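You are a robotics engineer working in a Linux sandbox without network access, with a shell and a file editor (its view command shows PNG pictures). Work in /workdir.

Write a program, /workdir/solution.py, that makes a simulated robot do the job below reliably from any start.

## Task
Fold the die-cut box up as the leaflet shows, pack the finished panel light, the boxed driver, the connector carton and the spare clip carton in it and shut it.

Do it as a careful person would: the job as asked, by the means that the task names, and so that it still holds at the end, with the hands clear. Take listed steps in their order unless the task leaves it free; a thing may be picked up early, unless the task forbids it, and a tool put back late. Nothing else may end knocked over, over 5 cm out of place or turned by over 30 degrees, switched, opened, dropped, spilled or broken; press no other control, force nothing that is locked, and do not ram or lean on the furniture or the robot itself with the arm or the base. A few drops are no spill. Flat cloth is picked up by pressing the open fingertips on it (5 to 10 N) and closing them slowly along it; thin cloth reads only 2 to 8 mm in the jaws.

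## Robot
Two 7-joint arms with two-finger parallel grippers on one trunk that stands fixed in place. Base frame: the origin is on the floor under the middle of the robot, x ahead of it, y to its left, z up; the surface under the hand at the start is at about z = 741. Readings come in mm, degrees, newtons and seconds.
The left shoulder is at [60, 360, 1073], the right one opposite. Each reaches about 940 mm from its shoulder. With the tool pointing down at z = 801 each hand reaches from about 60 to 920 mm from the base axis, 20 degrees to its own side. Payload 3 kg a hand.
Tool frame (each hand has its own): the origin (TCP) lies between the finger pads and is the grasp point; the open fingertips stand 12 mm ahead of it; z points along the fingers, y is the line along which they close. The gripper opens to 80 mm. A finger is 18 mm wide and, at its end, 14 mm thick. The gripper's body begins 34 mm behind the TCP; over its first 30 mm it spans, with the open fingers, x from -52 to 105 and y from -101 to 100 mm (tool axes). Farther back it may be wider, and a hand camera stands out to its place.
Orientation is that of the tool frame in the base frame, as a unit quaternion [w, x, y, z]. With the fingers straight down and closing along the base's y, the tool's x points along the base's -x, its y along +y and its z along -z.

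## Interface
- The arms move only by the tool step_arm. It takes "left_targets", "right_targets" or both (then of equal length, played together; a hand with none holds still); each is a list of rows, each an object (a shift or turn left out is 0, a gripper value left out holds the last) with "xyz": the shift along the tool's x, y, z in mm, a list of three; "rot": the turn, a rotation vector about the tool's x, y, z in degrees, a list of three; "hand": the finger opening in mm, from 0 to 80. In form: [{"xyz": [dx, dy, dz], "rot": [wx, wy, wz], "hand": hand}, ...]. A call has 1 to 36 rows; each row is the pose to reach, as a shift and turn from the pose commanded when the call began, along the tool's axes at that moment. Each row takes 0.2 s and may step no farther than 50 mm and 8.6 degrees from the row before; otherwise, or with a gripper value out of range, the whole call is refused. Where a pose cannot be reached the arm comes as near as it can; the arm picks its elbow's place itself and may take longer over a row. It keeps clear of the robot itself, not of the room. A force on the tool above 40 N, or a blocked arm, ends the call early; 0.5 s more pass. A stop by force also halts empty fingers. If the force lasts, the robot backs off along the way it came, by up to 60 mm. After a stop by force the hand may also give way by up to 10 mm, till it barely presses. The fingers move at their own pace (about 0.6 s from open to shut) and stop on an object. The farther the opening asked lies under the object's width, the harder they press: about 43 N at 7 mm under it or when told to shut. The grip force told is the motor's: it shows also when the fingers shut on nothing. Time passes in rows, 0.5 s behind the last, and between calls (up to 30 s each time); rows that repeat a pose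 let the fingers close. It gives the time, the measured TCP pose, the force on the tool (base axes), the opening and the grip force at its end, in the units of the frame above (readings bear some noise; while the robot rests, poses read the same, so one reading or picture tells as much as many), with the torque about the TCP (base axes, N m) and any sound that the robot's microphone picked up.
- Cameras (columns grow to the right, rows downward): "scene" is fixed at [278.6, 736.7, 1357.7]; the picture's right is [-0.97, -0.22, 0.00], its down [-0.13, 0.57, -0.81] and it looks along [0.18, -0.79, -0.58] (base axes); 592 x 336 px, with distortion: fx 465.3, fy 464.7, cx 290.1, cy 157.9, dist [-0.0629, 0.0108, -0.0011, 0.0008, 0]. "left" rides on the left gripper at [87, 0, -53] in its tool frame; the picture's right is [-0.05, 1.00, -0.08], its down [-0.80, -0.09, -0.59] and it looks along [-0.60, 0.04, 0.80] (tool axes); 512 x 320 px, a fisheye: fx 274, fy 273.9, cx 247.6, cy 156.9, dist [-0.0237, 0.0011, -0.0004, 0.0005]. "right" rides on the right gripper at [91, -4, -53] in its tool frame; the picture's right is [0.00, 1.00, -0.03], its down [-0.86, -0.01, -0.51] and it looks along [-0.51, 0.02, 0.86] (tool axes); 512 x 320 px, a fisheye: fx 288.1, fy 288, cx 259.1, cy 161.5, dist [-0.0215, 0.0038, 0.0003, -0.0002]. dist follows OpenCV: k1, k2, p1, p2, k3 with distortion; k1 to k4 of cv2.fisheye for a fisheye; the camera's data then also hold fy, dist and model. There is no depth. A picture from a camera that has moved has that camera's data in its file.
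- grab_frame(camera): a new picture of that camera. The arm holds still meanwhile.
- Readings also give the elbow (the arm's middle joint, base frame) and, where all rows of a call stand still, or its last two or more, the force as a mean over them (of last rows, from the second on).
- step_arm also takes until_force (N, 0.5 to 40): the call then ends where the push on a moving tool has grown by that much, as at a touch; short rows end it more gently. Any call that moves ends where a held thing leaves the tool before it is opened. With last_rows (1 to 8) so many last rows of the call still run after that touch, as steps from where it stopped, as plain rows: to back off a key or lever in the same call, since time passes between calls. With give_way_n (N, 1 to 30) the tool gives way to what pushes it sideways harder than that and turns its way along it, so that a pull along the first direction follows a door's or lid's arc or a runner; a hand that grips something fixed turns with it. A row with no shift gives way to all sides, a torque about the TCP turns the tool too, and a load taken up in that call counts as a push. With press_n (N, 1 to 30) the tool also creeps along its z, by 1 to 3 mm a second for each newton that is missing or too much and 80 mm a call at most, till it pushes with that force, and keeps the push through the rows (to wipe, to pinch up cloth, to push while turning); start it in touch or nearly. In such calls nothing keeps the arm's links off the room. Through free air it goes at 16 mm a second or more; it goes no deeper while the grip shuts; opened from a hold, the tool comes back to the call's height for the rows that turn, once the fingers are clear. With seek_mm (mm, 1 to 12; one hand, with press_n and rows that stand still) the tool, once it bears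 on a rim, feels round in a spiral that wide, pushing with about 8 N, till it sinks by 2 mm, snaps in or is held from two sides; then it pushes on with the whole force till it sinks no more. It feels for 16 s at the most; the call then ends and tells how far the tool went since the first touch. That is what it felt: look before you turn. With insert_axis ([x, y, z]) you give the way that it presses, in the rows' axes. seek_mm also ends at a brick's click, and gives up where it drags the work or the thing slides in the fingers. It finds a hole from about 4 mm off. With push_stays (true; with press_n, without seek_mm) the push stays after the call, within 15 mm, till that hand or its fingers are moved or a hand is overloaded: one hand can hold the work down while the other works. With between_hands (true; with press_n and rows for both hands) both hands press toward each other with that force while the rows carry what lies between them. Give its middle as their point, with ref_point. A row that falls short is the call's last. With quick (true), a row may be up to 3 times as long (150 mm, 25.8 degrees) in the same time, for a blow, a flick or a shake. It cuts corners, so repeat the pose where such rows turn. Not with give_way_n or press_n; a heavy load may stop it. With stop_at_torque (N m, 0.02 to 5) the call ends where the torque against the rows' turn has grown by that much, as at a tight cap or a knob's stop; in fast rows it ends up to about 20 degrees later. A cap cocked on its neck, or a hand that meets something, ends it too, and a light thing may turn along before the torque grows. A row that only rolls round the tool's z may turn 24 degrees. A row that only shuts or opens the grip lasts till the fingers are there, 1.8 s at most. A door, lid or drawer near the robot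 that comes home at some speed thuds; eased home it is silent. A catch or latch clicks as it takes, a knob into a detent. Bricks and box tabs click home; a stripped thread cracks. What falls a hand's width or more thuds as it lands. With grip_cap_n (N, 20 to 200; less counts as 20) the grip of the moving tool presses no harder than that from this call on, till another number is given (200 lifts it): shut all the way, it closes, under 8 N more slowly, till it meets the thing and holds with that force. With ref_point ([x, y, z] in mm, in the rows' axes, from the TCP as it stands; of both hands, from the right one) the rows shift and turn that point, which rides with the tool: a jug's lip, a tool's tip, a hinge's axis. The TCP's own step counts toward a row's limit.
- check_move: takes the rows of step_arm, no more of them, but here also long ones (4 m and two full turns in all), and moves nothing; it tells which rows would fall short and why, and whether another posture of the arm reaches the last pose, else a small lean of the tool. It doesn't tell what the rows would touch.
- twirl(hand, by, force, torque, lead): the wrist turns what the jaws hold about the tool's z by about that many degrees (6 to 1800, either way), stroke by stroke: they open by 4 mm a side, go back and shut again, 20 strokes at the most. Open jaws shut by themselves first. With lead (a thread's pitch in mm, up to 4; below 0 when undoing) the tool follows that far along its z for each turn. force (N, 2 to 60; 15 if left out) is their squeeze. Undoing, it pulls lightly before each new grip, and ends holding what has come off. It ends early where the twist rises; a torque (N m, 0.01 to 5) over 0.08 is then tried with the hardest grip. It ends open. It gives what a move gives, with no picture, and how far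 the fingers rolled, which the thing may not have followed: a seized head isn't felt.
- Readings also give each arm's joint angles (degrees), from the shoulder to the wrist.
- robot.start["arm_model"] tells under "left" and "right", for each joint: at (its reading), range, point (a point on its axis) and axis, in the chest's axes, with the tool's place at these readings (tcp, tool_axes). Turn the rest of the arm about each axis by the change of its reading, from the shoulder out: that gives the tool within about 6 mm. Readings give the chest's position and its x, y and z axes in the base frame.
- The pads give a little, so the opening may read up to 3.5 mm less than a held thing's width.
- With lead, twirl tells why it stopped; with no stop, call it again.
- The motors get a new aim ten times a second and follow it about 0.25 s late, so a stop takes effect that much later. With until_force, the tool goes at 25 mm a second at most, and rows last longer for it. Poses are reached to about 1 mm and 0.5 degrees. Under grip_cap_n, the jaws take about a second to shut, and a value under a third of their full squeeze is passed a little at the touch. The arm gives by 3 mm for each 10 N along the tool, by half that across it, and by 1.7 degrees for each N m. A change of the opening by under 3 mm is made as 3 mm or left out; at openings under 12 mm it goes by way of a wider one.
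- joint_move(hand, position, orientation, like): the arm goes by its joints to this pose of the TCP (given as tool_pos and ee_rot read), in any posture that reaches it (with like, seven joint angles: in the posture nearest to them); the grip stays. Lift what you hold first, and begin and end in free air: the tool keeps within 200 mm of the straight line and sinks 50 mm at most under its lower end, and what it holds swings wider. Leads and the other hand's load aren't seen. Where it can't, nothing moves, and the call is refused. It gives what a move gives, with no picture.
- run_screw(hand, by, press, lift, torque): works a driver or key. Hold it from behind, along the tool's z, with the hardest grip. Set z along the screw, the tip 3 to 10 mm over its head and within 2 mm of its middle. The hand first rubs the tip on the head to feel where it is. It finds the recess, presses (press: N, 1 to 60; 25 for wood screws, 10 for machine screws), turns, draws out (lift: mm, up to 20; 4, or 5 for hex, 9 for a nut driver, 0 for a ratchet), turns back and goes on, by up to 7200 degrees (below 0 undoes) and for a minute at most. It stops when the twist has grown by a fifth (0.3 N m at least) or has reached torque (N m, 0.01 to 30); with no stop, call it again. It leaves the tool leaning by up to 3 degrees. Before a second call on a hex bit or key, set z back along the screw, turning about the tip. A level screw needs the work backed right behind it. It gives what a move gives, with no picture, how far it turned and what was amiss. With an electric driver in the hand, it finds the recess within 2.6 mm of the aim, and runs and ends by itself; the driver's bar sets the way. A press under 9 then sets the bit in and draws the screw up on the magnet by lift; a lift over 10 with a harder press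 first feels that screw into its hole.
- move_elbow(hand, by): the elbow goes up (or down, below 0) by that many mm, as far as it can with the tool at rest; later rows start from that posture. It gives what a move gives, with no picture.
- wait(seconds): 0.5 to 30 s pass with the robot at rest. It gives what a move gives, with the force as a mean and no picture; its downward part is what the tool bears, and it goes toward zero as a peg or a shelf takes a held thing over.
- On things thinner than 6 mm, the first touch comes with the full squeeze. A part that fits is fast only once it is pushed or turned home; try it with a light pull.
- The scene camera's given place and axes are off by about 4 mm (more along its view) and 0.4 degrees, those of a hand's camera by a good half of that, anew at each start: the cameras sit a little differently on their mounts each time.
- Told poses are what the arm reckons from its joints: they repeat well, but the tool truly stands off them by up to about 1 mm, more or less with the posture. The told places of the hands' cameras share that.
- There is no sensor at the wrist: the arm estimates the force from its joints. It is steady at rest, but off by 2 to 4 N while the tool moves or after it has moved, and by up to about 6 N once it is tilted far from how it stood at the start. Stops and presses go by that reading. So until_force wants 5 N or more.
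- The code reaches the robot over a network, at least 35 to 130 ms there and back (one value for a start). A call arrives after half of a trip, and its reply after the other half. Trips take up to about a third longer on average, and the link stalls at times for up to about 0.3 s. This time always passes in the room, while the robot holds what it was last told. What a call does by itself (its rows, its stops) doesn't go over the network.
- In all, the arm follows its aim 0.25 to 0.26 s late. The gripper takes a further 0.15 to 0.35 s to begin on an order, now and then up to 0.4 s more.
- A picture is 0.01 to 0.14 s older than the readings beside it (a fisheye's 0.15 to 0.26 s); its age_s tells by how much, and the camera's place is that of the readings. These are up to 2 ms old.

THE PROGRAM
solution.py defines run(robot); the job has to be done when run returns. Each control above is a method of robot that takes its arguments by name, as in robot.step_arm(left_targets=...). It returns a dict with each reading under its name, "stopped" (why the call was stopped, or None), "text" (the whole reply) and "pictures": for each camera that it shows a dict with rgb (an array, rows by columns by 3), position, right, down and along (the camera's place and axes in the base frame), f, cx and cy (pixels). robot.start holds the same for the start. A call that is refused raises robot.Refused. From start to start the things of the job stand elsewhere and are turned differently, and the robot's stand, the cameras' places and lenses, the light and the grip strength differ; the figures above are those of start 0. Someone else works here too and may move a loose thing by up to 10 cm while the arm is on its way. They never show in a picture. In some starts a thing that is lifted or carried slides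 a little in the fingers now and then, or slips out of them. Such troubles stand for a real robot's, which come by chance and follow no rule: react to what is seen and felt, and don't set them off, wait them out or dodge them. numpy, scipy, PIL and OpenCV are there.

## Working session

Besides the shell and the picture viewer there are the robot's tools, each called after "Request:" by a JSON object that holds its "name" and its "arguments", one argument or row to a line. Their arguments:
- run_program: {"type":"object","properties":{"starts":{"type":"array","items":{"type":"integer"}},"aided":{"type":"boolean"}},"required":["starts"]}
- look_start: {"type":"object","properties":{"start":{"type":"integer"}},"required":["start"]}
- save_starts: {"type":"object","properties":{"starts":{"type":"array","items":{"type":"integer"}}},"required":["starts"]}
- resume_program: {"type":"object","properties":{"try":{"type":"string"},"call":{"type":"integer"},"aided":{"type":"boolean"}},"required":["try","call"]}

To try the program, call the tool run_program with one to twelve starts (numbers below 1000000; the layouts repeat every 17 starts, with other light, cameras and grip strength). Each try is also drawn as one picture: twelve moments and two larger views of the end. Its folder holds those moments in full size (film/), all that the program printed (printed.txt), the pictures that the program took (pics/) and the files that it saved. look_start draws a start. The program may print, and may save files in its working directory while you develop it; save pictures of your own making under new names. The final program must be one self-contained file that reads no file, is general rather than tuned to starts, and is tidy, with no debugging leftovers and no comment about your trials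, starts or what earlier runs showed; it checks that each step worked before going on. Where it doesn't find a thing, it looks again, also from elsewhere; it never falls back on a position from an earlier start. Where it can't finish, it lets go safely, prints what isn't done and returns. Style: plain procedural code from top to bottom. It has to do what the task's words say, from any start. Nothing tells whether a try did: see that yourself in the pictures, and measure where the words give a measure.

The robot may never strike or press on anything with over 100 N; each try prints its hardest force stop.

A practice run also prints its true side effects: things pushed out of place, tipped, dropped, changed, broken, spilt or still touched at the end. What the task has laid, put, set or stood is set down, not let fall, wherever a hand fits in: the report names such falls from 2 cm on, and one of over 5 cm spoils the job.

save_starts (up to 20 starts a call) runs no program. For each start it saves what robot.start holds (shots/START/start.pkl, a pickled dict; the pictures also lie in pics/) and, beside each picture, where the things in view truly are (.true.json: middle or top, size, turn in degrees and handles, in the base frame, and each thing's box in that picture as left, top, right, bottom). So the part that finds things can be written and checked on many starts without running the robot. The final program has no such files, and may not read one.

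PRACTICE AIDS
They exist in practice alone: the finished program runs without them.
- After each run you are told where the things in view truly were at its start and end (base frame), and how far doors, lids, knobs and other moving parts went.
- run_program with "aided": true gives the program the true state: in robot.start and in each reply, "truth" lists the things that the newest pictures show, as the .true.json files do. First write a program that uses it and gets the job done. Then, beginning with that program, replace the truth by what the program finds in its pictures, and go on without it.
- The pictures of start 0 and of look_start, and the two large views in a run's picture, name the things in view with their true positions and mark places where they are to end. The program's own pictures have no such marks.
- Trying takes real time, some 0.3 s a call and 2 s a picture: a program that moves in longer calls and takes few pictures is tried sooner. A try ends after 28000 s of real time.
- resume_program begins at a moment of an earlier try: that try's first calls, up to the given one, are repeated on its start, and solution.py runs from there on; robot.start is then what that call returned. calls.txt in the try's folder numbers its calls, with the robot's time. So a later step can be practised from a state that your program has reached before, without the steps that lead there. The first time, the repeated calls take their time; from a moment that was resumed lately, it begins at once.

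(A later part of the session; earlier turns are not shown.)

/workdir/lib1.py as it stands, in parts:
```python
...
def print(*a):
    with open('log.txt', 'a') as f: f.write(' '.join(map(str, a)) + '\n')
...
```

View /workdir/v/a.png

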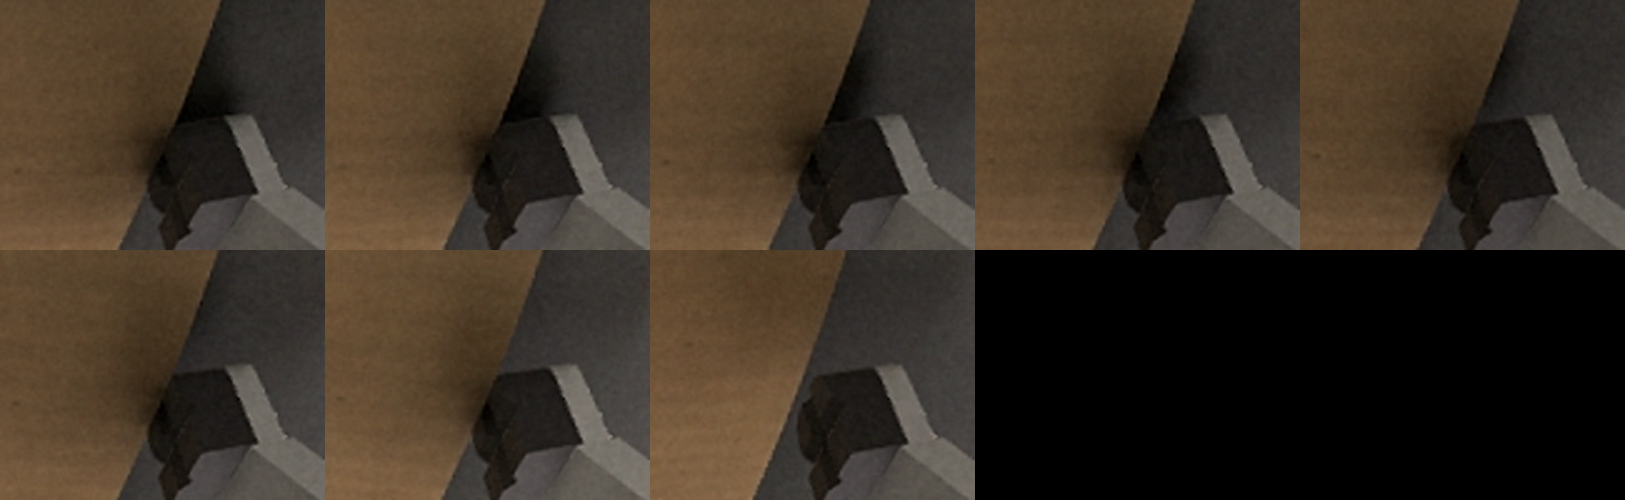

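```bash
cd /workdir
cat > kin.py <<'E'
import numpy as np
from scipy.spatial.transform import Rotation as Rot
A=[0,0,0,82.5,-82.5,0,88];Dd=[333,0,316,0,384,0,0];AL=np.radians([0,-90,90,90,-90,90,90])
LO=np.array([-164,-99,-164,6,-164,-33,-209.]);HI=np.array([164,99,164,174,164,179,119.])
def std(h,r):
    s=-1 if h=='left' else 1
    return np.radians([s*r[0],r[1],s*r[2],-r[3],s*r[4],180-r[5],s*(r[6]+45)])
def frames(h,r):
    q=std(h,r);T=np.eye(4);T[:3,3]=[60,360 if h=='left' else -360,740];F=[]
    for a,d,al,t in zip(A,Dd,AL,q):
        c,s,ca,sa=np.cos(t),np.sin(t),np.cos(al),np.sin(al)
        T=T@np.array([[c,-s,0,a],[s*ca,c*ca,-sa,-d*sa],[s*sa,c*sa,ca,d*ca],[0,0,0,1]]);F.append(T)
    t=np.radians(180+(45 if h=='left' else -45));c,s=np.cos(t),np.sin(t)
    F.append(T@np.array([[c,-s,0,0],[s,c,0,0],[0,0,1,207],[0,0,0,1]]))
    return F
SG={'left':np.array([-1,1,-1,-1,-1,-1,-1]),'right':np.array([1,1,1,-1,1,-1,1])}
def ik(h,p,R,q0=None,q3=0,it=60):
    if q0 is None:
        az=np.degrees(np.arctan2(p[1]-(360 if h=='left' else -360),p[0]-60));s=SG[h][0]
        yaw=np.degrees(np.arctan2(-R[0,1],R[1,1])) if abs(R[2,1])<abs(R[2,0]) else np.degrees(np.arctan2(-R[1,0],-R[0,0]))
        q0=np.array([s*az,30,0,110,0,40,(s*(az-yaw)+225)%360-225.])
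    q=np.array(q0,float)
    if q3 is not None:q[2]=q3
    for i in range(it):
        F=frames(h,q);T=F[-1]
        e=np.r_[p-T[:3,3],300*Rot.from_matrix(R@T[:3,:3].T).as_rotvec()]
        if np.linalg.norm(e)<0.2:break
        J=np.array([np.r_[np.cross(f[:3,2],T[:3,3]-f[:3,3]),300*f[:3,2]] for f in F[:7]]).T*SG[h]
        if q3 is not None:J[:,2]=0
        dq=np.degrees(J.T@np.linalg.solve(J@J.T+200*np.eye(6),e))
        q=np.clip(q+dq*min(1,15/np.abs(dq).max()),LO,HI);q[3]=max(q[3],28)
    return q,np.linalg.norm(e)
def seg(a,b,r,n=5): return [np.r_[np.array(a)+(np.array(b)-np.array(a))*t,r] for t in np.linspace(0,1,n)]
SPH={2:seg([0,0,-220],[0,0,-70],62),3:seg([0,0,-60],[0,0,60],62),4:seg([0,0,-310],[0,0,-210],60)+seg([0,80,-200],[0,80,-60],32,6)+seg([0,60,0],[0,85,0],48,2)+seg([0,25,-180],[0,55,-130],42,2),
 5:seg([0,0,-70],[0,0,10],50)+seg([40,0,0],[88,0,0],48,2),6:seg([0,0,-45],[0,0,80],46,6),
 7:seg([0,-75,-80],[0,75,-80],32,8)+seg([0,-82,-54],[0,82,-54],22,10)+seg([30,0,-120],[60,0,-120],32,2)+seg([87,0,-53],[87,0,-53],21,1)+seg([35,0,-85],[75,0,-60],8,4)}
SPH[7]=[s for s in SPH[7] if s[2]!=-120]
SPH[6]+=seg([25,25,82],[42,42,82],32,2)
def spheres(h,q,w=80):
    F=frames(h,q);o=[];L=[]
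    for k,s in SPH.items():
        s=np.array(s+([x for g in (-1,1) for x in seg([0,g*(w/2+14),-28],[0,g*(w/2+7),3],11,3)] if k==7 else []))
        o.append(np.c_[s[:,:3]@F[k][:3,:3].T+F[k][:3,3],s[:,3]]);L+=[k+1]*len(s)
    return np.vstack(o),L
def clearance(qL,qR,wl=80,wr=80):
    a,la=spheres('left',qL,wl);b,lb=spheres('right',qR,wr)
    d=np.linalg.norm(a[:,None,:3]-b[None,:,:3],axis=2)-a[:,None,3]-b[None,:,3]
    i,j=np.unravel_index(d.argmin(),d.shape)
    return round(d.min()),la[i],lb[j]
Z=np.array([0,0,1.])
def unit(v):
    v=np.asarray(v,float);return v/np.linalg.norm(v)
def rot(axis,deg): return Rot.from_rotvec(unit(axis)*np.radians(deg)).as_matrix()
def tool(cam,lean=(0,0)):
    """cam: azimuth of tool x (deg); lean: degrees that the wrist leans toward +u,+v"""
    R=rot(Z,cam)@np.diag([1.,-1,-1]);a=np.hypot(*lean)
    return rot([-lean[1],lean[0],0],a)@R if a else R
def pair(c,L,R):
    c=np.array([c[0],c[1],741.])
    qL,eL=ik('left',c+L[0],tool(*L[1:]));qR,eR=ik('right',c+R[0],tool(*R[1:]))
    return clearance(qL,qR),round(eL),round(eR),qL.round().astype(int).tolist(),qR.round().astype(int).tolist()
def show(name,L,R,cs=((500,50),(500,-140),(590,50),(590,-140))):
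    o=[pair(c,L,R) for c in cs]
    print(name.ljust(14),' | '.join(f"{x[0][0]:4d}({x[0][1]}{x[0][2]}) e{x[1]},{x[2]} q4 {x[3][3]},{x[4][3]}" for x in o),'q7',o[0][3][6],o[0][4][6])
E
python3 - <<'E'
from kin import *
np.set_printoptions(precision=2,suppress=True)
print(frames('left',[14.5, 15.5, 5.0, 105.7, -1.6, 58.9, 20.2])[-1][:3]);print(frames('right',[4.2, -30.3, 4.3, 155.6, 2.7, 54.7, 6.5])[-1][:3])
import re
for f in ('runs/005_start0/log.txt','runs/006_start0/log.txt','runs/004_start0/log.txt','runs/010_start0/log.txt'):
    q={};o=[]
    for l in open(f):
        m=re.match(r'\S+ (left|right) at.* q (\[.*?\])',l)
        if m:
            q[m[1]]=eval(m[2])
            if len(q)==2:o.append(clearance(q['left'],q['right']))
        if 'would meet' in l:print('LIMIT',o[-1])
    print(f,min(o[6:]))
E
```

```text
[[  -1.     -0.     -0.    648.6 ]
 [  -0.      1.      0.    156.26]
 [   0.      0.     -1.   1020.53]]
[[  -1.      0.     -0.    416.93]
 [   0.      1.      0.   -306.58]
 [   0.      0.     -1.   1025.38]]
LIMIT (14, 7, 8)
LIMIT (14, 7, 8)
runs/005_start0/log.txt (14, 7, 8)
LIMIT (31, 7, 8)
LIMIT (31, 7, 8)
runs/006_start0/log.txt (31, 7, 8)
runs/004_start0/log.txt (7, 7, 8)
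runs/010_start0/log.txt (54, 8, 8)
```

```bash
cd /workdir; python3 - <<'E'
s=open('kin.py').read()
s=s.replace("SPH[6]+=seg([25,25,82],[42,42,82],32,2)","SPH[7]+=seg([-36,0,-75],[-36,0,-75],20,1)")
s=s.replace("11,3)] if k==7","11,3)]+seg([0,35*SG[h][0]*-1,-125],[0,60*SG[h][0]*-1,-125],32,2) if k==7")
open('kin.py','w').write(s)
from kin import *
import re
for f in ('runs/005_start0/log.txt','runs/006_start0/log.txt','runs/004_start0/log.txt','runs/003_start0/log.txt','runs/010_start0/log.txt','runs/012_start0/log.txt'):
    q={};o=[]
    for l in open(f):
        m=re.match(r'\S+ (left|right) at.* q (\[.*?\])',l)
        if m:
            q[m[1]]=eval(m[2])
            if len(q)==2:o.append(clearance(q['left'],q['right']))
        if 'would meet' in l:print('LIMIT',o[-1])
    print(f,min(o[6:]))
a=np.array
print('far side, right pushes, left holds')
for hn,H in (('H u-30 cam90',(a([-30,30,16]),90,(0,10))),('H u-50 cam180',(a([-50,30,16]),180,(-10,0))),('H cam135',(a([-40,30,16]),135,(-8,8)))):
  print(hn)
  show(' start',H,(a([185,-30,12]),180,(0,-8)))
  show(' 60',H,(a([155,-30,58]),180,(0,-8)))
  show(' end',H,(a([89,-70,25]),180,(0,-8)))
  show(' end cam-90',H,(a([89,-70,25]),-90,(0,-12)))
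  show(' start cam-90',H,(a([135,-30,14]),-90,(2,-12)))
  show(' 60 cam-90',H,(a([105,-30,60]),-90,(2,-12)))
print('near side')
for hn,H in (('H u30 cam90',(a([10,30,16]),90,(0,15))),('H cam45',(a([30,30,16]),45,(10,10)))):
  print(hn)
  show(' start',H,(a([-185,-30,12]),180,(0,-8)))
  show(' 60',H,(a([-155,-30,58]),180,(-5,-8)))
  show(' end',H,(a([-95,-70,25]),180,(-25,-8)))
  show(' end cam-90',H,(a([-89,-70,25]),-90,(-10,-12)))
  show(' start cam-90',H,(a([-135,-30,14]),-90,(-2,-12)))
  show(' 60 cam-90',H,(a([-105,-30,60]),-90,(-2,-12)))
E
```

```text
LIMIT (46, 8, 8)
LIMIT (46, 8, 8)
runs/005_start0/log.txt (40, 8, 8)
LIMIT (60, 8, 8)
LIMIT (60, 8, 8)
runs/006_start0/log.txt (56, 8, 8)
runs/004_start0/log.txt (49, 7, 8)Traceback (most recent call last):
  File "<stdin>", line 9, in <module>
FileNotFoundError: [Errno 2] No such file or directory: 'runs/003_start0/log.txt'
```

```bash
cd /workdir && cat lib1.py && cat m.py && cat kin.py && cat cam.py tile.py && ls runs
```

```text
import numpy as np, cv2, pickle
from scipy.spatial.transform import Rotation as Rot

S = {'cmd': {}}
def print(*a):
    with open('log.txt', 'a') as f: f.write(' '.join(map(str, a)) + '\n')
HANDS = ('left', 'right')
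Z = np.array([0, 0, 1.0])
def quat_R(q):
    return Rot.from_quat([q[1], q[2], q[3], q[0]]).as_matrix()
def R_quat(R):
    q = Rot.from_matrix(R).as_quat()
    return [float(q[3]), float(q[0]), float(q[1]), float(q[2])]
def unit(v):
    v = np.asarray(v, float); return v / np.linalg.norm(v)
def rot(axis, deg):
    return Rot.from_rotvec(unit(axis) * np.radians(deg)).as_matrix()
def frame(z, x):
    z = unit(z); x = np.asarray(x, float); x = unit(x - z * (x @ z))
    return np.column_stack([x, np.cross(z, x), z])
def pose(h):
    r = S['r']; return np.array(r[h + '_tool_pos'], float), quat_R(r[h + '_ee_rot'])
def force(h):
    return np.array(S['r'][h + '_ft_force'], float)
def init(robot):
    S['robot'] = robot
    S['r'] = robot.start if 'left_tool_pos' in robot.start else robot.wait(seconds=0.5)
    for h in HANDS: S['cmd'][h] = pose(h)
def move(left=None, right=None, step=40, turn=8, quiet=False, **kw):
    """ways: lists of (p, R[, hand]) of equal length"""
    ways = {h: w for h, w in (('left', left), ('right', right)) if w}
    cur = {h: S['cmd'][h] for h in ways}
    dense = {h: [] for h in ways}
    for i in range(len(next(iter(ways.values())))):
        n = 1
        for h, w in ways.items():
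            n = max(n, np.linalg.norm(w[i][0] - cur[h][0]) / step, np.degrees(Rot.from_matrix(cur[h][1].T @ w[i][1]).magnitude()) / turn)
        n = int(np.ceil(n - 1e-6))
        for h, w in ways.items():
            p0, R0 = cur[h]; rv = Rot.from_matrix(R0.T @ w[i][1]).as_rotvec()
            for k in range(1, n + 1):
                dense[h].append((p0 + (w[i][0] - p0) * k / n, R0 @ Rot.from_rotvec(rv * k / n).as_matrix(), w[i][2] if len(w[i]) > 2 else None))
            cur[h] = (np.asarray(w[i][0], float), w[i][1])
    N = len(next(iter(dense.values())))
    for a in range(0, N, 36):
        args = {}
        for h in ways:
            p0, R0 = S['cmd'][h]; rows = []
            for p, R, g in dense[h][a:a + 36]:
                row = {'xyz': (R0.T @ (p - p0)).tolist(), 'rot': Rot.from_matrix(R0.T @ R).as_rotvec(degrees=True).tolist()}
                if g is not None: row['hand'] = float(g)
                rows.append(row)
            args[h + '_targets'] = rows
            S['cmd'][h] = (p, R)
        S['r'] = r = S['robot'].step_arm(**args, **kw)
        for h in ways:
            p1, R1 = pose(h); p, R = S['cmd'][h]
            if not quiet: print(f"{r['time_s']:.1f}", h, 'at', np.round(tobox(p1), 1), 'err', np.round(S['B'][1].T @ (p1 - p), 1), round(np.degrees(Rot.from_matrix(R1.T @ R).magnitude()), 1), 'F', np.round(S['B'][1].T @ force(h), 1), 'w', r[h + '_grip_width'], 'q', np.round(r[h + '_joint angles']).astype(int).tolist(), (r['stopped'] or '')[:70])
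            if r['stopped'] or 'press_n' in kw or 'give_way_n' in kw or np.linalg.norm(p1 - p) > 12: S['cmd'][h] = pose(h)
        extra = [l for l in r['text'].split('\n') if not l.startswith(('left_', 'right_', 'time_s', 'chest', 'left joints allow', 'right joints allow', 'stopped in', 'stops so far'))]
        if extra: print('   TEXT', extra)
        if r['stopped']: break
    return r
def tobox(p):
    return S['B'][1].T @ (p - S['B'][0])
def P(u, v, z):
    return S['B'][0] + S['B'][1] @ np.array([u, v, z], float)
def D(u, v, z):
    return S['B'][1] @ np.array([u, v, z], float)
def truth(cams=('scene',), setbox=False, tag=''):
    T = {}
    for c in cams:
        for t in S['robot'].grab_frame(camera=c).get('truth', []): T[t['name']] = t
    print('TRUTH', tag, {n[12:]: int(t['now']) for n, t in T.items() if 'now' in t and n.startswith('die') and abs(t['now'])>0.5}, [(n[:8], t['centre'], t['yaw'], t['tilt']) for n, t in T.items() if n == 'die-cut box'])
    if setbox: setB(T)
    return T
def setB(T):
    b = T['die-cut box']; c = np.array(b['centre']); c[2] = b['foot_top_z'][0]
    S['B'] = (c, rot(Z, b['yaw'] - 180))
def cam_mount(h):
    if ('mount', h) not in S:
        p, R = pose(h); c = S['robot'].grab_frame(camera=h)['pictures'][h]
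        u, _, vt = np.linalg.svd(R.T @ np.column_stack([c['right'], c['down'], c['along']]))
        S['mount', h] = R.T @ (c['position'] - p), u @ vt
    return S['mount', h]
def view(h, eye, at, down):
    cp, cR = cam_mount(h)
    z = unit(np.array(at, float) - eye); y = np.array(down, float); y = unit(y - z * (y @ z))
    R = np.column_stack([np.cross(y, z), y, z]) @ cR.T
    return np.array(eye) - R @ cp, R
def st(h):
    p, R = pose(h); print('    ', h, np.round(tobox(p), 1), 'F', np.round(S['B'][1].T @ force(h), 1))

def run(robot):
    init(robot)
    setB({t['name']: t for t in robot.start['truth']})
    S['B'] = (S['B'][0], rot(Z, -13.57))
    RL = rot(D(-1, 0, 0), 10) @ frame(-Z, D(0, 1, 0))
    R0 = frame(-Z, D(0, -1, 0))
    def tip(p, a):   # leading bottom edge of the outer finger at p
        R = rot(D(0, 1, 0), -a) @ R0
        s = np.sign(R[:, 1] @ D(1, 0, 0))
        return p + R[:, 1] * s * 40 - R[:, 2] * 12.4, R, 80
    V = -55
    move(left=[(P(-40, 80, 100), RL, 80)], right=[tip(P(-178, V, 100), 2.3)])
    move(left=[(P(-40, 80, 21), RL, 80)], right=[tip(P(-178, V, 5), 2.3)])
    move(right=[tip(P(-178, V, -4), 2.3)], until_force=5, step=1.5)
    move(left=[(P(-40, 80, 10), RL, 80)], until_force=5, step=1.5)
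    move(left=[S['cmd']['left']] * 8, press_n=26, push_stays=True)
    p0, R = S['cmd']['right']
    z0 = tobox(p0)[2] - tobox(tip(P(0, 0, 0), 2.3)[0])[2]; print('z0', z0)
    def arc(a, r, lean):
        return tip(P(-119.5 - 53 * np.cos(np.radians(a)) + r, V, z0 + 53 * np.sin(np.radians(a))), lean)
    move(right=[arc(0, 9, 2.3)], step=3); st('left')
    for a in (2, 4, 6, 8, 10, 12, 14, 17, 20, 24, 28, 34, 40):
        move(right=[arc(a, 9, 2.3)])
        T = truth(('right',))
        if a > 5 and T['die-cut box right side']['now'] < a / 3: break
    # friction of the fingertips on the card
    move(right=[(P(-40, -90, 60), R0, 80), (P(-40, -90, 20), R0, 80)])
    move(right=[(P(-40, -90, 10), R0, 80)], until_force=5, step=1.5)
    p, R = S['cmd']['right']
    for du in (0, 2, 4, 6, 9):
        move(right=[(p - 2.5 * Z + D(0, -du, 0), R)] * 2)
    truth(('right',))
import numpy as np
from scipy.spatial.transform import Rotation as Rot
A=[0,0,0,82.5,-82.5,0,88];Dd=[333,0,316,0,384,0,0];AL=np.radians([0,-90,90,90,-90,90,90])
LO=np.array([-164,-99,-164,6,-164,-33,-209.]);HI=np.array([164,99,164,174,164,179,119.])
def std(h,r):
    s=-1 if h=='left' else 1
    return np.radians([s*r[0],r[1],s*r[2],-r[3],s*r[4],180-r[5],s*(r[6]+45)])
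def frames(h,r):
    q=std(h,r);T=np.eye(4);T[:3,3]=[60,360 if h=='left' else -360,740];F=[]
    for a,d,al,t in zip(A,Dd,AL,q):
        c,s,ca,sa=np.cos(t),np.sin(t),np.cos(al),np.sin(al)
        T=T@np.array([[c,-s,0,a],[s*ca,c*ca,-sa,-d*sa],[s*sa,c*sa,ca,d*ca],[0,0,0,1]]);F.append(T)
    t=np.radians(180+(45 if h=='left' else -45));c,s=np.cos(t),np.sin(t)
    F.append(T@np.array([[c,-s,0,0],[s,c,0,0],[0,0,1,207],[0,0,0,1]]))
    return F
SG={'left':np.array([-1,1,-1,-1,-1,-1,-1]),'right':np.array([1,1,1,-1,1,-1,1])}
def ik(h,p,R,q0=None,q3=0,it=60):
    if q0 is None:
        az=np.degrees(np.arctan2(p[1]-(360 if h=='left' else -360),p[0]-60));s=SG[h][0]
        yaw=np.degrees(np.arctan2(-R[0,1],R[1,1])) if abs(R[2,1])<abs(R[2,0]) else np.degrees(np.arctan2(-R[1,0],-R[0,0]))
        q0=np.array([s*az,30,0,110,0,40,(s*(az-yaw)+225)%360-225.])
    q=np.array(q0,float)
    if q3 is not None:q[2]=q3
    for i in range(it):
        F=frames(h,q);T=F[-1]
        e=np.r_[p-T[:3,3],300*Rot.from_matrix(R@T[:3,:3].T).as_rotvec()]
        if np.linalg.norm(e)<0.2:break
        J=np.array([np.r_[np.cross(f[:3,2],T[:3,3]-f[:3,3]),300*f[:3,2]] for f in F[:7]]).T*SG[h]
        if q3 is not None:J[:,2]=0
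        dq=np.degrees(J.T@np.linalg.solve(J@J.T+200*np.eye(6),e))
        q=np.clip(q+dq*min(1,15/np.abs(dq).max()),LO,HI);q[3]=max(q[3],28)
    return q,np.linalg.norm(e)
def seg(a,b,r,n=5): return [np.r_[np.array(a)+(np.array(b)-np.array(a))*t,r] for t in np.linspace(0,1,n)]
SPH={2:seg([0,0,-220],[0,0,-70],62),3:seg([0,0,-60],[0,0,60],62),4:seg([0,0,-310],[0,0,-210],60)+seg([0,80,-200],[0,80,-60],32,6)+seg([0,60,0],[0,85,0],48,2)+seg([0,25,-180],[0,55,-130],42,2),
 5:seg([0,0,-70],[0,0,10],50)+seg([40,0,0],[88,0,0],48,2),6:seg([0,0,-45],[0,0,80],46,6),
 7:seg([0,-75,-80],[0,75,-80],32,8)+seg([0,-82,-54],[0,82,-54],22,10)+seg([30,0,-120],[60,0,-120],32,2)+seg([87,0,-53],[87,0,-53],21,1)+seg([35,0,-85],[75,0,-60],8,4)}
SPH[7]=[s for s in SPH[7] if s[2]!=-120]
SPH[7]+=seg([-36,0,-75],[-36,0,-75],20,1)
def spheres(h,q,w=80):
    F=frames(h,q);o=[];L=[]
    for k,s in SPH.items():
        s=np.array(s+([x for g in (-1,1) for x in seg([0,g*(w/2+14),-28],[0,g*(w/2+7),3],11,3)]+seg([0,35*SG[h][0]*-1,-125],[0,60*SG[h][0]*-1,-125],32,2) if k==7 else []))
        o.append(np.c_[s[:,:3]@F[k][:3,:3].T+F[k][:3,3],s[:,3]]);L+=[k+1]*len(s)
    return np.vstack(o),L
def clearance(qL,qR,wl=80,wr=80):
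    a,la=spheres('left',qL,wl);b,lb=spheres('right',qR,wr)
    d=np.linalg.norm(a[:,None,:3]-b[None,:,:3],axis=2)-a[:,None,3]-b[None,:,3]
    i,j=np.unravel_index(d.argmin(),d.shape)
    return round(d.min()),la[i],lb[j]
Z=np.array([0,0,1.])
def unit(v):
    v=np.asarray(v,float);return v/np.linalg.norm(v)
def rot(axis,deg): return Rot.from_rotvec(unit(axis)*np.radians(deg)).as_matrix()
def tool(cam,lean=(0,0)):
    """cam: azimuth of tool x (deg); lean: degrees that the wrist leans toward +u,+v"""
    R=rot(Z,cam)@np.diag([1.,-1,-1]);a=np.hypot(*lean)
    return rot([-lean[1],lean[0],0],a)@R if a else R
def pair(c,L,R):
    c=np.array([c[0],c[1],741.])
    qL,eL=ik('left',c+L[0],tool(*L[1:]));qR,eR=ik('right',c+R[0],tool(*R[1:]))
    return clearance(qL,qR),round(eL),round(eR),qL.round().astype(int).tolist(),qR.round().astype(int).tolist()
def show(name,L,R,cs=((500,50),(500,-140),(590,50),(590,-140))):
    o=[pair(c,L,R) for c in cs]
    print(name.ljust(14),' | '.join(f"{x[0][0]:4d}({x[0][1]}{x[0][2]}) e{x[1]},{x[2]} q4 {x[3][3]},{x[4][3]}" for x in o),'q7',o[0][3][6],o[0][4][6])
import numpy as np, cv2
def project(c, P):
    d = np.asarray(P, float) - c['position']
    x, y, z = d @ c['right'], d @ c['down'], d @ c['along']
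    k = c['dist']
    if c['model'] == 'fisheye':
        r = np.hypot(x, y) + 1e-9; t = np.arctan2(r, z); t2 = t * t
        s = t * (1 + t2 * (k[0] + t2 * (k[1] + t2 * (k[2] + t2 * k[3])))) / r
        a, b = x * s, y * s
    else:
        x, y = x / z, y / z; r2 = x * x + y * y
        s = 1 + r2 * (k[0] + r2 * (k[1] + r2 * k[4]))
        a = x * s + 2 * k[2] * x * y + k[3] * (r2 + 2 * x * x); b = y * s + k[2] * (r2 + 2 * y * y) + 2 * k[3] * x * y
    return np.stack([c['cx'] + c['f'] * a, c['cy'] + c['fy'] * b], -1)
import sys,numpy as np,cv2
from PIL import Image
def tile(ims,out,cols=2,sc=1.0):
    ims=[cv2.resize(i,None,fx=sc,fy=sc,interpolation=cv2.INTER_CUBIC if sc>1 else cv2.INTER_AREA) if sc!=1 else i for i in ims]
    h=max(i.shape[0] for i in ims);w=max(i.shape[1] for i in ims)
    rows=(len(ims)+cols-1)//cols
    M=np.zeros((rows*h,cols*w,3),np.uint8)
    for k,i in enumerate(ims): M[k//cols*h:k//cols*h+i.shape[0],k%cols*w:k%cols*w+i.shape[1]]=i
    Image.fromarray(M).save(out)
if __name__=='__main__':
    out,cols,sc=sys.argv[1],int(sys.argv[2]),float(sys.argv[3])
    ims=[]
    for f in sys.argv[4:]:
        i=np.array(Image.open(f).convert('RGB')); cv2.putText(i,f.split('/')[-1][:-4],(3,12),0,0.4,(255,255,0),1); ims.append(i)
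    tile(ims,out,cols,sc)
002_start0
003_start0
004_start0
005_start0
006_start0
007_start0
008_start0
008_start17
009_start0
010_start0
011_start14
012_start0
```

View /workdir/start0/pics/000_scene.png

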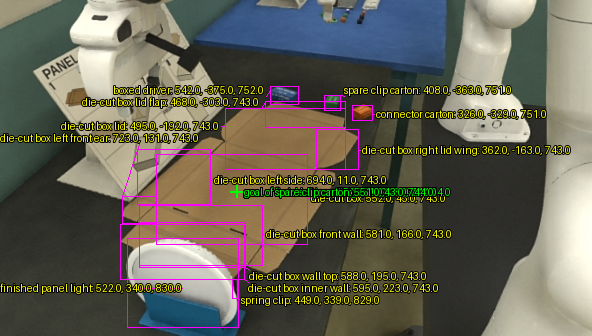

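```bash
cd /workdir && ls shots/0 shots/0/pics v | head -80; python3 -c "
import json,glob
for f in glob.glob('shots/0/pics/*scene*.true.json'):
    d=json.load(open(f))
    for t in (d if isinstance(d,list) else d.get('things',d)): print(t)
"; cat runs/011_start14/log.txt | head -60; ls runs/011_start14
```

```text
shots/0:
pics
start.pkl

shots/0/pics:
000_left.json
000_left.png
000_left.true.json
000_right.json
000_right.png
000_right.true.json
000_scene.json
000_scene.png
000_scene.true.json

v:
a.png
b.png
m_left0.png
m_left1.png
m_right0.png
m_right1.png
m_scene0.png
m_scene1.png
s0_left.png
s0_right.png
s0_scene.png
{'name': 'die-cut box', 'centre': [552.0, 45.0, 743.0], 'size': [239.0, 195.0, 3.0], 'yaw': 166.0, 'tilt': 0, 'foot_top_z': [741.0, 744.0], 'box': [156, 154, 307, 244]}
{'name': 'finished panel light', 'centre': [522.0, 340.0, 830.0], 'size': [170.0, 170.0, 36.0], 'yaw': -4.0, 'tilt': 92, 'foot_top_z': [744.0, 915.0], 'box': [127, 238, 238, 327]}
{'name': 'die-cut box inside', 'top': [551.0, 43.0, 744.0], 'size': [212.0, 158.0], 'yaw': 166.0}
{'name': 'boxed driver', 'centre': [542.0, -375.0, 752.0], 'size': [70.0, 36.0, 22.0], 'yaw': 158.0, 'tilt': 0, 'foot_top_z': [741.0, 763.0], 'box': [270, 86, 298, 104]}
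{'name': 'connector carton', 'centre': [326.0, -329.0, 751.0], 'size': [42.0, 30.0, 20.0], 'yaw': 51.0, 'tilt': 0, 'foot_top_z': [741.0, 761.0], 'box': [352, 105, 372, 120]}
{'name': 'spare clip carton', 'centre': [408.0, -363.0, 751.0], 'size': [42.0, 34.0, 20.0], 'yaw': -94.0, 'tilt': 0, 'foot_top_z': [741.0, 761.0], 'box': [324, 95, 340, 110]}
{'name': 'spring clip', 'centre': [594.0, 330.0, 829.0], 'handles': [[601.0, 341.0, 830.0]], 'moves': 'turns', 'axis': [0.0, 0.04, -1.0], 'pivot': [581.0, 322.0, 829.0], 'now': -0.0, 'shut_open': [0.0, 140.0]}
{'name': 'die-cut box front wall', 'centre': [581.0, 166.0, 743.0], 'moves': 'turns', 'axis': [0.97, -0.23, 0.0], 'pivot': [575.0, 140.0, 743.0], 'now': -0.0, 'shut_open': [90.0, 0.0], 'box': [139, 205, 262, 265]}
{'name': 'die-cut box wall top', 'centre': [588.0, 195.0, 743.0], 'moves': 'turns', 'axis': [0.97, -0.23, 0.0], 'pivot': [587.0, 191.0, 743.0], 'now': -0.0, 'shut_open': [90.0, 0.0], 'box': [139, 222, 245, 267]}
{'name': 'die-cut box lid flap', 'centre': [468.0, -303.0, 743.0], 'handles': [[465.0, -317.0, 743.0]], 'moves': 'turns', 'axis': [-0.97, 0.23, 0.0], 'pivot': [473.0, -281.0, 743.0], 'now': 0.0, 'shut_open': [90.0, 0.0], 'box': [265, 101, 345, 127]}
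{'name': 'die-cut box left front ear', 'centre': [723.0, 131.0, 743.0], 'handles': [[718.0, 155.0, 743.0]], 'moves': 'turns', 'axis': [0.97, -0.23, 0.0], 'pivot': [717.0, 102.0, 743.0], 'now': 0.0, 'shut_open': [90.0, 0.0], 'box': [122, 196, 156, 223]}
{'name': 'die-cut box inner wall', 'centre': [595.0, 223.0, 743.0], 'handles': [[599.0, 241.0, 743.0]], 'moves': 'turns', 'axis': [0.97, -0.23, 0.0], 'pivot': [589.0, 198.0, 743.0], 'now': -0.0, 'shut_open': [90.0, 0.0], 'box': [120, 224, 244, 279]}
{'name': 'die-cut box lid', 'centre': [495.0, -192.0, 743.0], 'moves': 'turns', 'axis': [-0.97, 0.23, 0.0], 'pivot': [517.0, -102.0, 743.0], 'now': 0.0, 'shut_open': [90.0, 0.0], 'box': [225, 108, 345, 169]}
{'name': 'die-cut box left side', 'centre': [694.0, 11.0, 743.0], 'moves': 'turns', 'axis': [-0.23, -0.97, 0.0], 'pivot': [668.0, 17.0, 743.0], 'now': 0.0, 'shut_open': [90.0, 0.0], 'box': [137, 149, 210, 204]}
{'name': 'die-cut box right lid wing', 'centre': [362.0, -163.0, 743.0], 'handles': [[343.0, -172.0, 743.0]], 'moves': 'turns', 'axis': [0.23, 0.97, 0.0], 'pivot': [383.0, -165.0, 743.0], 'now': 0.0, 'shut_open': [90.0, 0.0], 'box': [316, 129, 358, 169]}
{'name': 'spring clip', 'centre': [449.0, 339.0, 829.0], 'handles': [[443.0, 351.0, 830.0]], 'moves': 'turns', 'axis': [0.0, -0.04, 1.0], 'pivot': [461.0, 329.0, 829.0], 'now': -0.0, 'shut_open': [0.0, 140.0], 'box': [232, 279, 237, 298]}
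3.5 left at [-0.6 -0.2 20.5] err [-0.6 -0.2  0.5] 0.3 F [ 0.6 -0.9 -0.3] w 80.1 q [25, 61, 13, 71, -15, 50, -51] 
5.2 left at [-0.9  0.3 14.9] err [-0.9  0.3  4.9] 0.2 F [-0.3  1.2  1.7] w 80.1 q [25, 61, 13, 70, -15, 50, -51] stopped in row 6 (left hand): the force on the tool changed by as much
7.9 left at [-67.6  -0.5  14.8] err [ 3.3 -0.7 -0.1] 0.0 F [ 2.6  0.2 10.1] w 79.6 q [26, 51, 13, 90, -16, 41, -46] 
TRUTH  {} [('die-cut ', [618.0, -58.0, 748.0], 179.0, 0)]
8.8 left at [-3.   0.5 45.3] err [-3.   0.5 -4.7] 0.2 F [-0.2  1.5 -0.5] w 80.1 q [25, 48, 14, 90, -16, 43, -46] 
11.6 left at [27.6 80.7 45.2] err [-2.4  0.7 -4.8] 0.3 F [-0.   0.4  1.1] w 80.1 q [10, 46, 20, 100, -9, 33, -60] 
11.6 right at [-199.5  -39.7  105.2] err [-0.1  0.3  0.2] 0.2 F [ 0.3 -1.5  0.4] w 30.1 q [-63, -36, 106, 159, -26, -15, 81] 
13.1 left at [27.6 80.9 16.2] err [-2.4  0.9 -4.8] 0.3 F [-0.6 -0.8  2.4] w 80.1 q [11, 49, 19, 98, -10, 31, -59] 
13.1 right at [-199.1  -39.8  -20.3] err [ 0.3  0.2 -0.3] 0.2 F [ 2.  -0.2  0.1] w 30.1 q [-79, -60, 130, 150, -16, -30, 90] 
14.3 left at [27.5 80.9 16.1] err [-2.5  0.9  6.1] 0.2 F [-1.5 -0.1  2.5] w 79.9 q [11, 49, 19, 98, -10, 31, -59] stopped in row 3 (left hand): the force on the tool changed by as much
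16.5 left at [28.9 79.6 16. ] err [ 1.4 -1.3 -0.1] 0.1 F [-7.1  4.3 21.3] w 80.1 q [11, 49, 19, 98, -10, 31, -59] 
17.2 right at [-174.2  -39.9  -19.5] err [0.3 0.1 0.5] 0.2 F [1.6 0.2 0.6] w 30.1 q [-84, -60, 129, 147, -19, -29, 88] 
19.8 right at [-173.5  -40.3   -2.5] err [-0.4 -0.3 -0.6] 0.2 F [ 0.4 -1.5 -4.6] w 30.1 q [-83, -56, 127, 148, -20, -28, 87] 
TRUTH held {'right side': 8} [('die-cut ', [620.0, -60.0, 748.0], 179.0, 0)]
TRUTH free {'right side': 1} [('die-cut ', [622.0, -60.0, 748.0], 179.0, 0)]
24.6 right at [-173.8  -39.7    4.1] err [ 0.2  0.3 -0.9] 0.1 F [ 0.7 -0.5 -4.3] w 30.1 q [-82, -55, 127, 149, -20, -27, 86] 
TRUTH held {'right side': 10, 'front wall': 0, 'left front ear': 0, 'back wall': -1} [('die-cut ', [622.0, -60.0, 749.0], 179.0, 1)]
TRUTH free {'front wall': 0, 'left front ear': 0} [('die-cut ', [622.0, -60.0, 748.0], 179.0, 0)]
29.7 right at [-173.9  -39.9   11.2] err [-0.3  0.1 -0.8] 0.1 F [ 1.  -0.6 -4.6] w 30.1 q [-82, -54, 126, 150, -20, -27, 86] 
TRUTH held {'right side': 13, 'front wall': 2, 'left front ear': 1, 'right front ear': 1, 'back wall': -2} [('die-cut ', [622.0, -61.0, 752.0], 179.0, 2)]
TRUTH free {'front wall': 1, 'left front ear': 1, 'right front ear': 1} [('die-cut ', [623.0, -61.0, 748.0], 179.0, 0)]
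34.5 right at [-172.4  -40.1   17.8] err [-0.3 -0.1 -1. ] 0.1 F [-1.4  0.6 -6.6] w 30.4 q [-82, -52, 125, 150, -21, -26, 85] 
TRUTH held {'right side': 17, 'front wall': 3, 'left front ear': 3, 'right front ear': 2, 'back wall': -2} [('die-cut ', [623.0, -61.0, 754.0], 180.0, 3)]
TRUTH free {'right side': 2, 'front wall': 0, 'left front ear': 1, 'right front ear': 1} [('die-cut ', [623.0, -61.0, 748.0], 180.0, 0)]
39.3 right at [-166.4  -39.6   30.5] err [-0.8  0.4 -0.6] 0.2 F [-2.2  0.7 -4.6] w 30.4 q [-82, -50, 124, 150, -22, -25, 83] 
TRUTH held {'right side': 34, 'front wall': 2, 'left front ear': 2, 'right front ear': 1, 'back wall': -2} [('die-cut ', [623.0, -61.0, 752.0], 180.0, 2)]
TRUTH free {'right side': 14, 'front wall': 1, 'left front ear': 1, 'right front ear': 1} [('die-cut ', [623.0, -61.0, 748.0], 180.0, 0)]
44.1 right at [-150.6  -40.3   43.2] err [-1.5 -0.3 -0.4] 0.3 F [-3.3 -2.  -2.7] w 30.1 q [-84, -48, 122, 149, -25, -23, 83] 
TRUTH held {'right side': 60, 'front wall': 1, 'left front ear': 1, 'right front ear': 1} [('die-cut ', [623.0, -61.0, 749.0], 180.0, 0)]
TRUTH free {'right side': 28, 'front wall': 1, 'left front ear': 1, 'right front ear': 1} [('die-cut ', [623.0, -61.0, 748.0], 180.0, 0)]
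49.0 right at [-136.4  -40.    47.1] err [-0.9  0.   0.6] 0.3 F [-5.3 -1.8 -1.6] w 30.1 q [-86, -47, 123, 147, -26, -22, 82] 
TRUTH held {'right side': 80, 'front wall': 1, 'left front ear': 1, 'right front ear': 1} [('die-cut ', [623.0, -61.0, 748.0], 180.0, 0)]
TRUTH free {'right side': 39, 'front wall': 1, 'left front ear': 1, 'right front ear': 1} [('die-cut ', [623.0, -61.0, 748.0], 180.0, 0)]
TRUTH later {'right side': 39, 'front wall': 1, 'left front ear': 1, 'right front ear': 1} [('die-cut ', [623.0, -61.0, 748.0], 180.0, 0)]
84.5 right at [-126.1  -39.6   46.1] err [-1.   0.4  0.6] 0.2 F [-4.3 -1.1  0.3] w 30.1 q [-89, -47, 124, 146, -26, -22, 80] 
TRUTH held {'right side': 95, 'front wall': 1, 'left front ear': 1, 'right front ear': 1} [('die-cut ', [623.0, -61.0, 748.0], 180.0, 0)]
TRUTH free {'right side': 47, 'front wall': 1, 'left front ear': 1, 'right front ear': 1} [('die-cut ', [623.0, -61.0, 748.0], 180.0, 0)]
89.3 right at [-115.9  -40.5   43. ] err [-0.6 -0.5  1.1] 0.3 F [-4.3 -0.2  2.2] w 30.1 q [-91, -48, 124, 144, -28, -22, 82] 
TRUTH held {'right side': 111, 'front wall': 0, 'left front ear': 1, 'right front ear': 1} [('die-cut ', [623.0, -61.0, 748.0], 180.0, 0)]
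TRUTH free {'right side': 56, 'front wall': 0, 'left front ear': 1, 'right front ear': 1} [('die-cut ', [623.0, -61.0, 748.0], 180.0, 0)]
94.1 right at [-106.8  -39.7   37.6] err [-0.1  0.3  1.8] 0.4 F [-0.6 -1.8  4.3] w 29.9 q [-93, -49, 126, 142, -27, -23, 82] 
TRUTH held {'right side': 126, 'left front ear': 1, 'right front ear': 0} [('die-cut ', [623.0, -61.0, 748.0], 180.0, 0)]
TRUTH free {'right side': 65, 'left front ear': 1, 'right front ear': 0} [('die-cut ', [623.0, -61.0, 748.0], 180.0, 0)]
TRUTH later {'right side': 65, 'left front ear': 1, 'right front ear': 0} [('die-cut ', [623.0, -61.0, 748.0], 179.0, 0)]
calls.txt
film
film.png
log.txt
pics
printed.txt
solution.py
```

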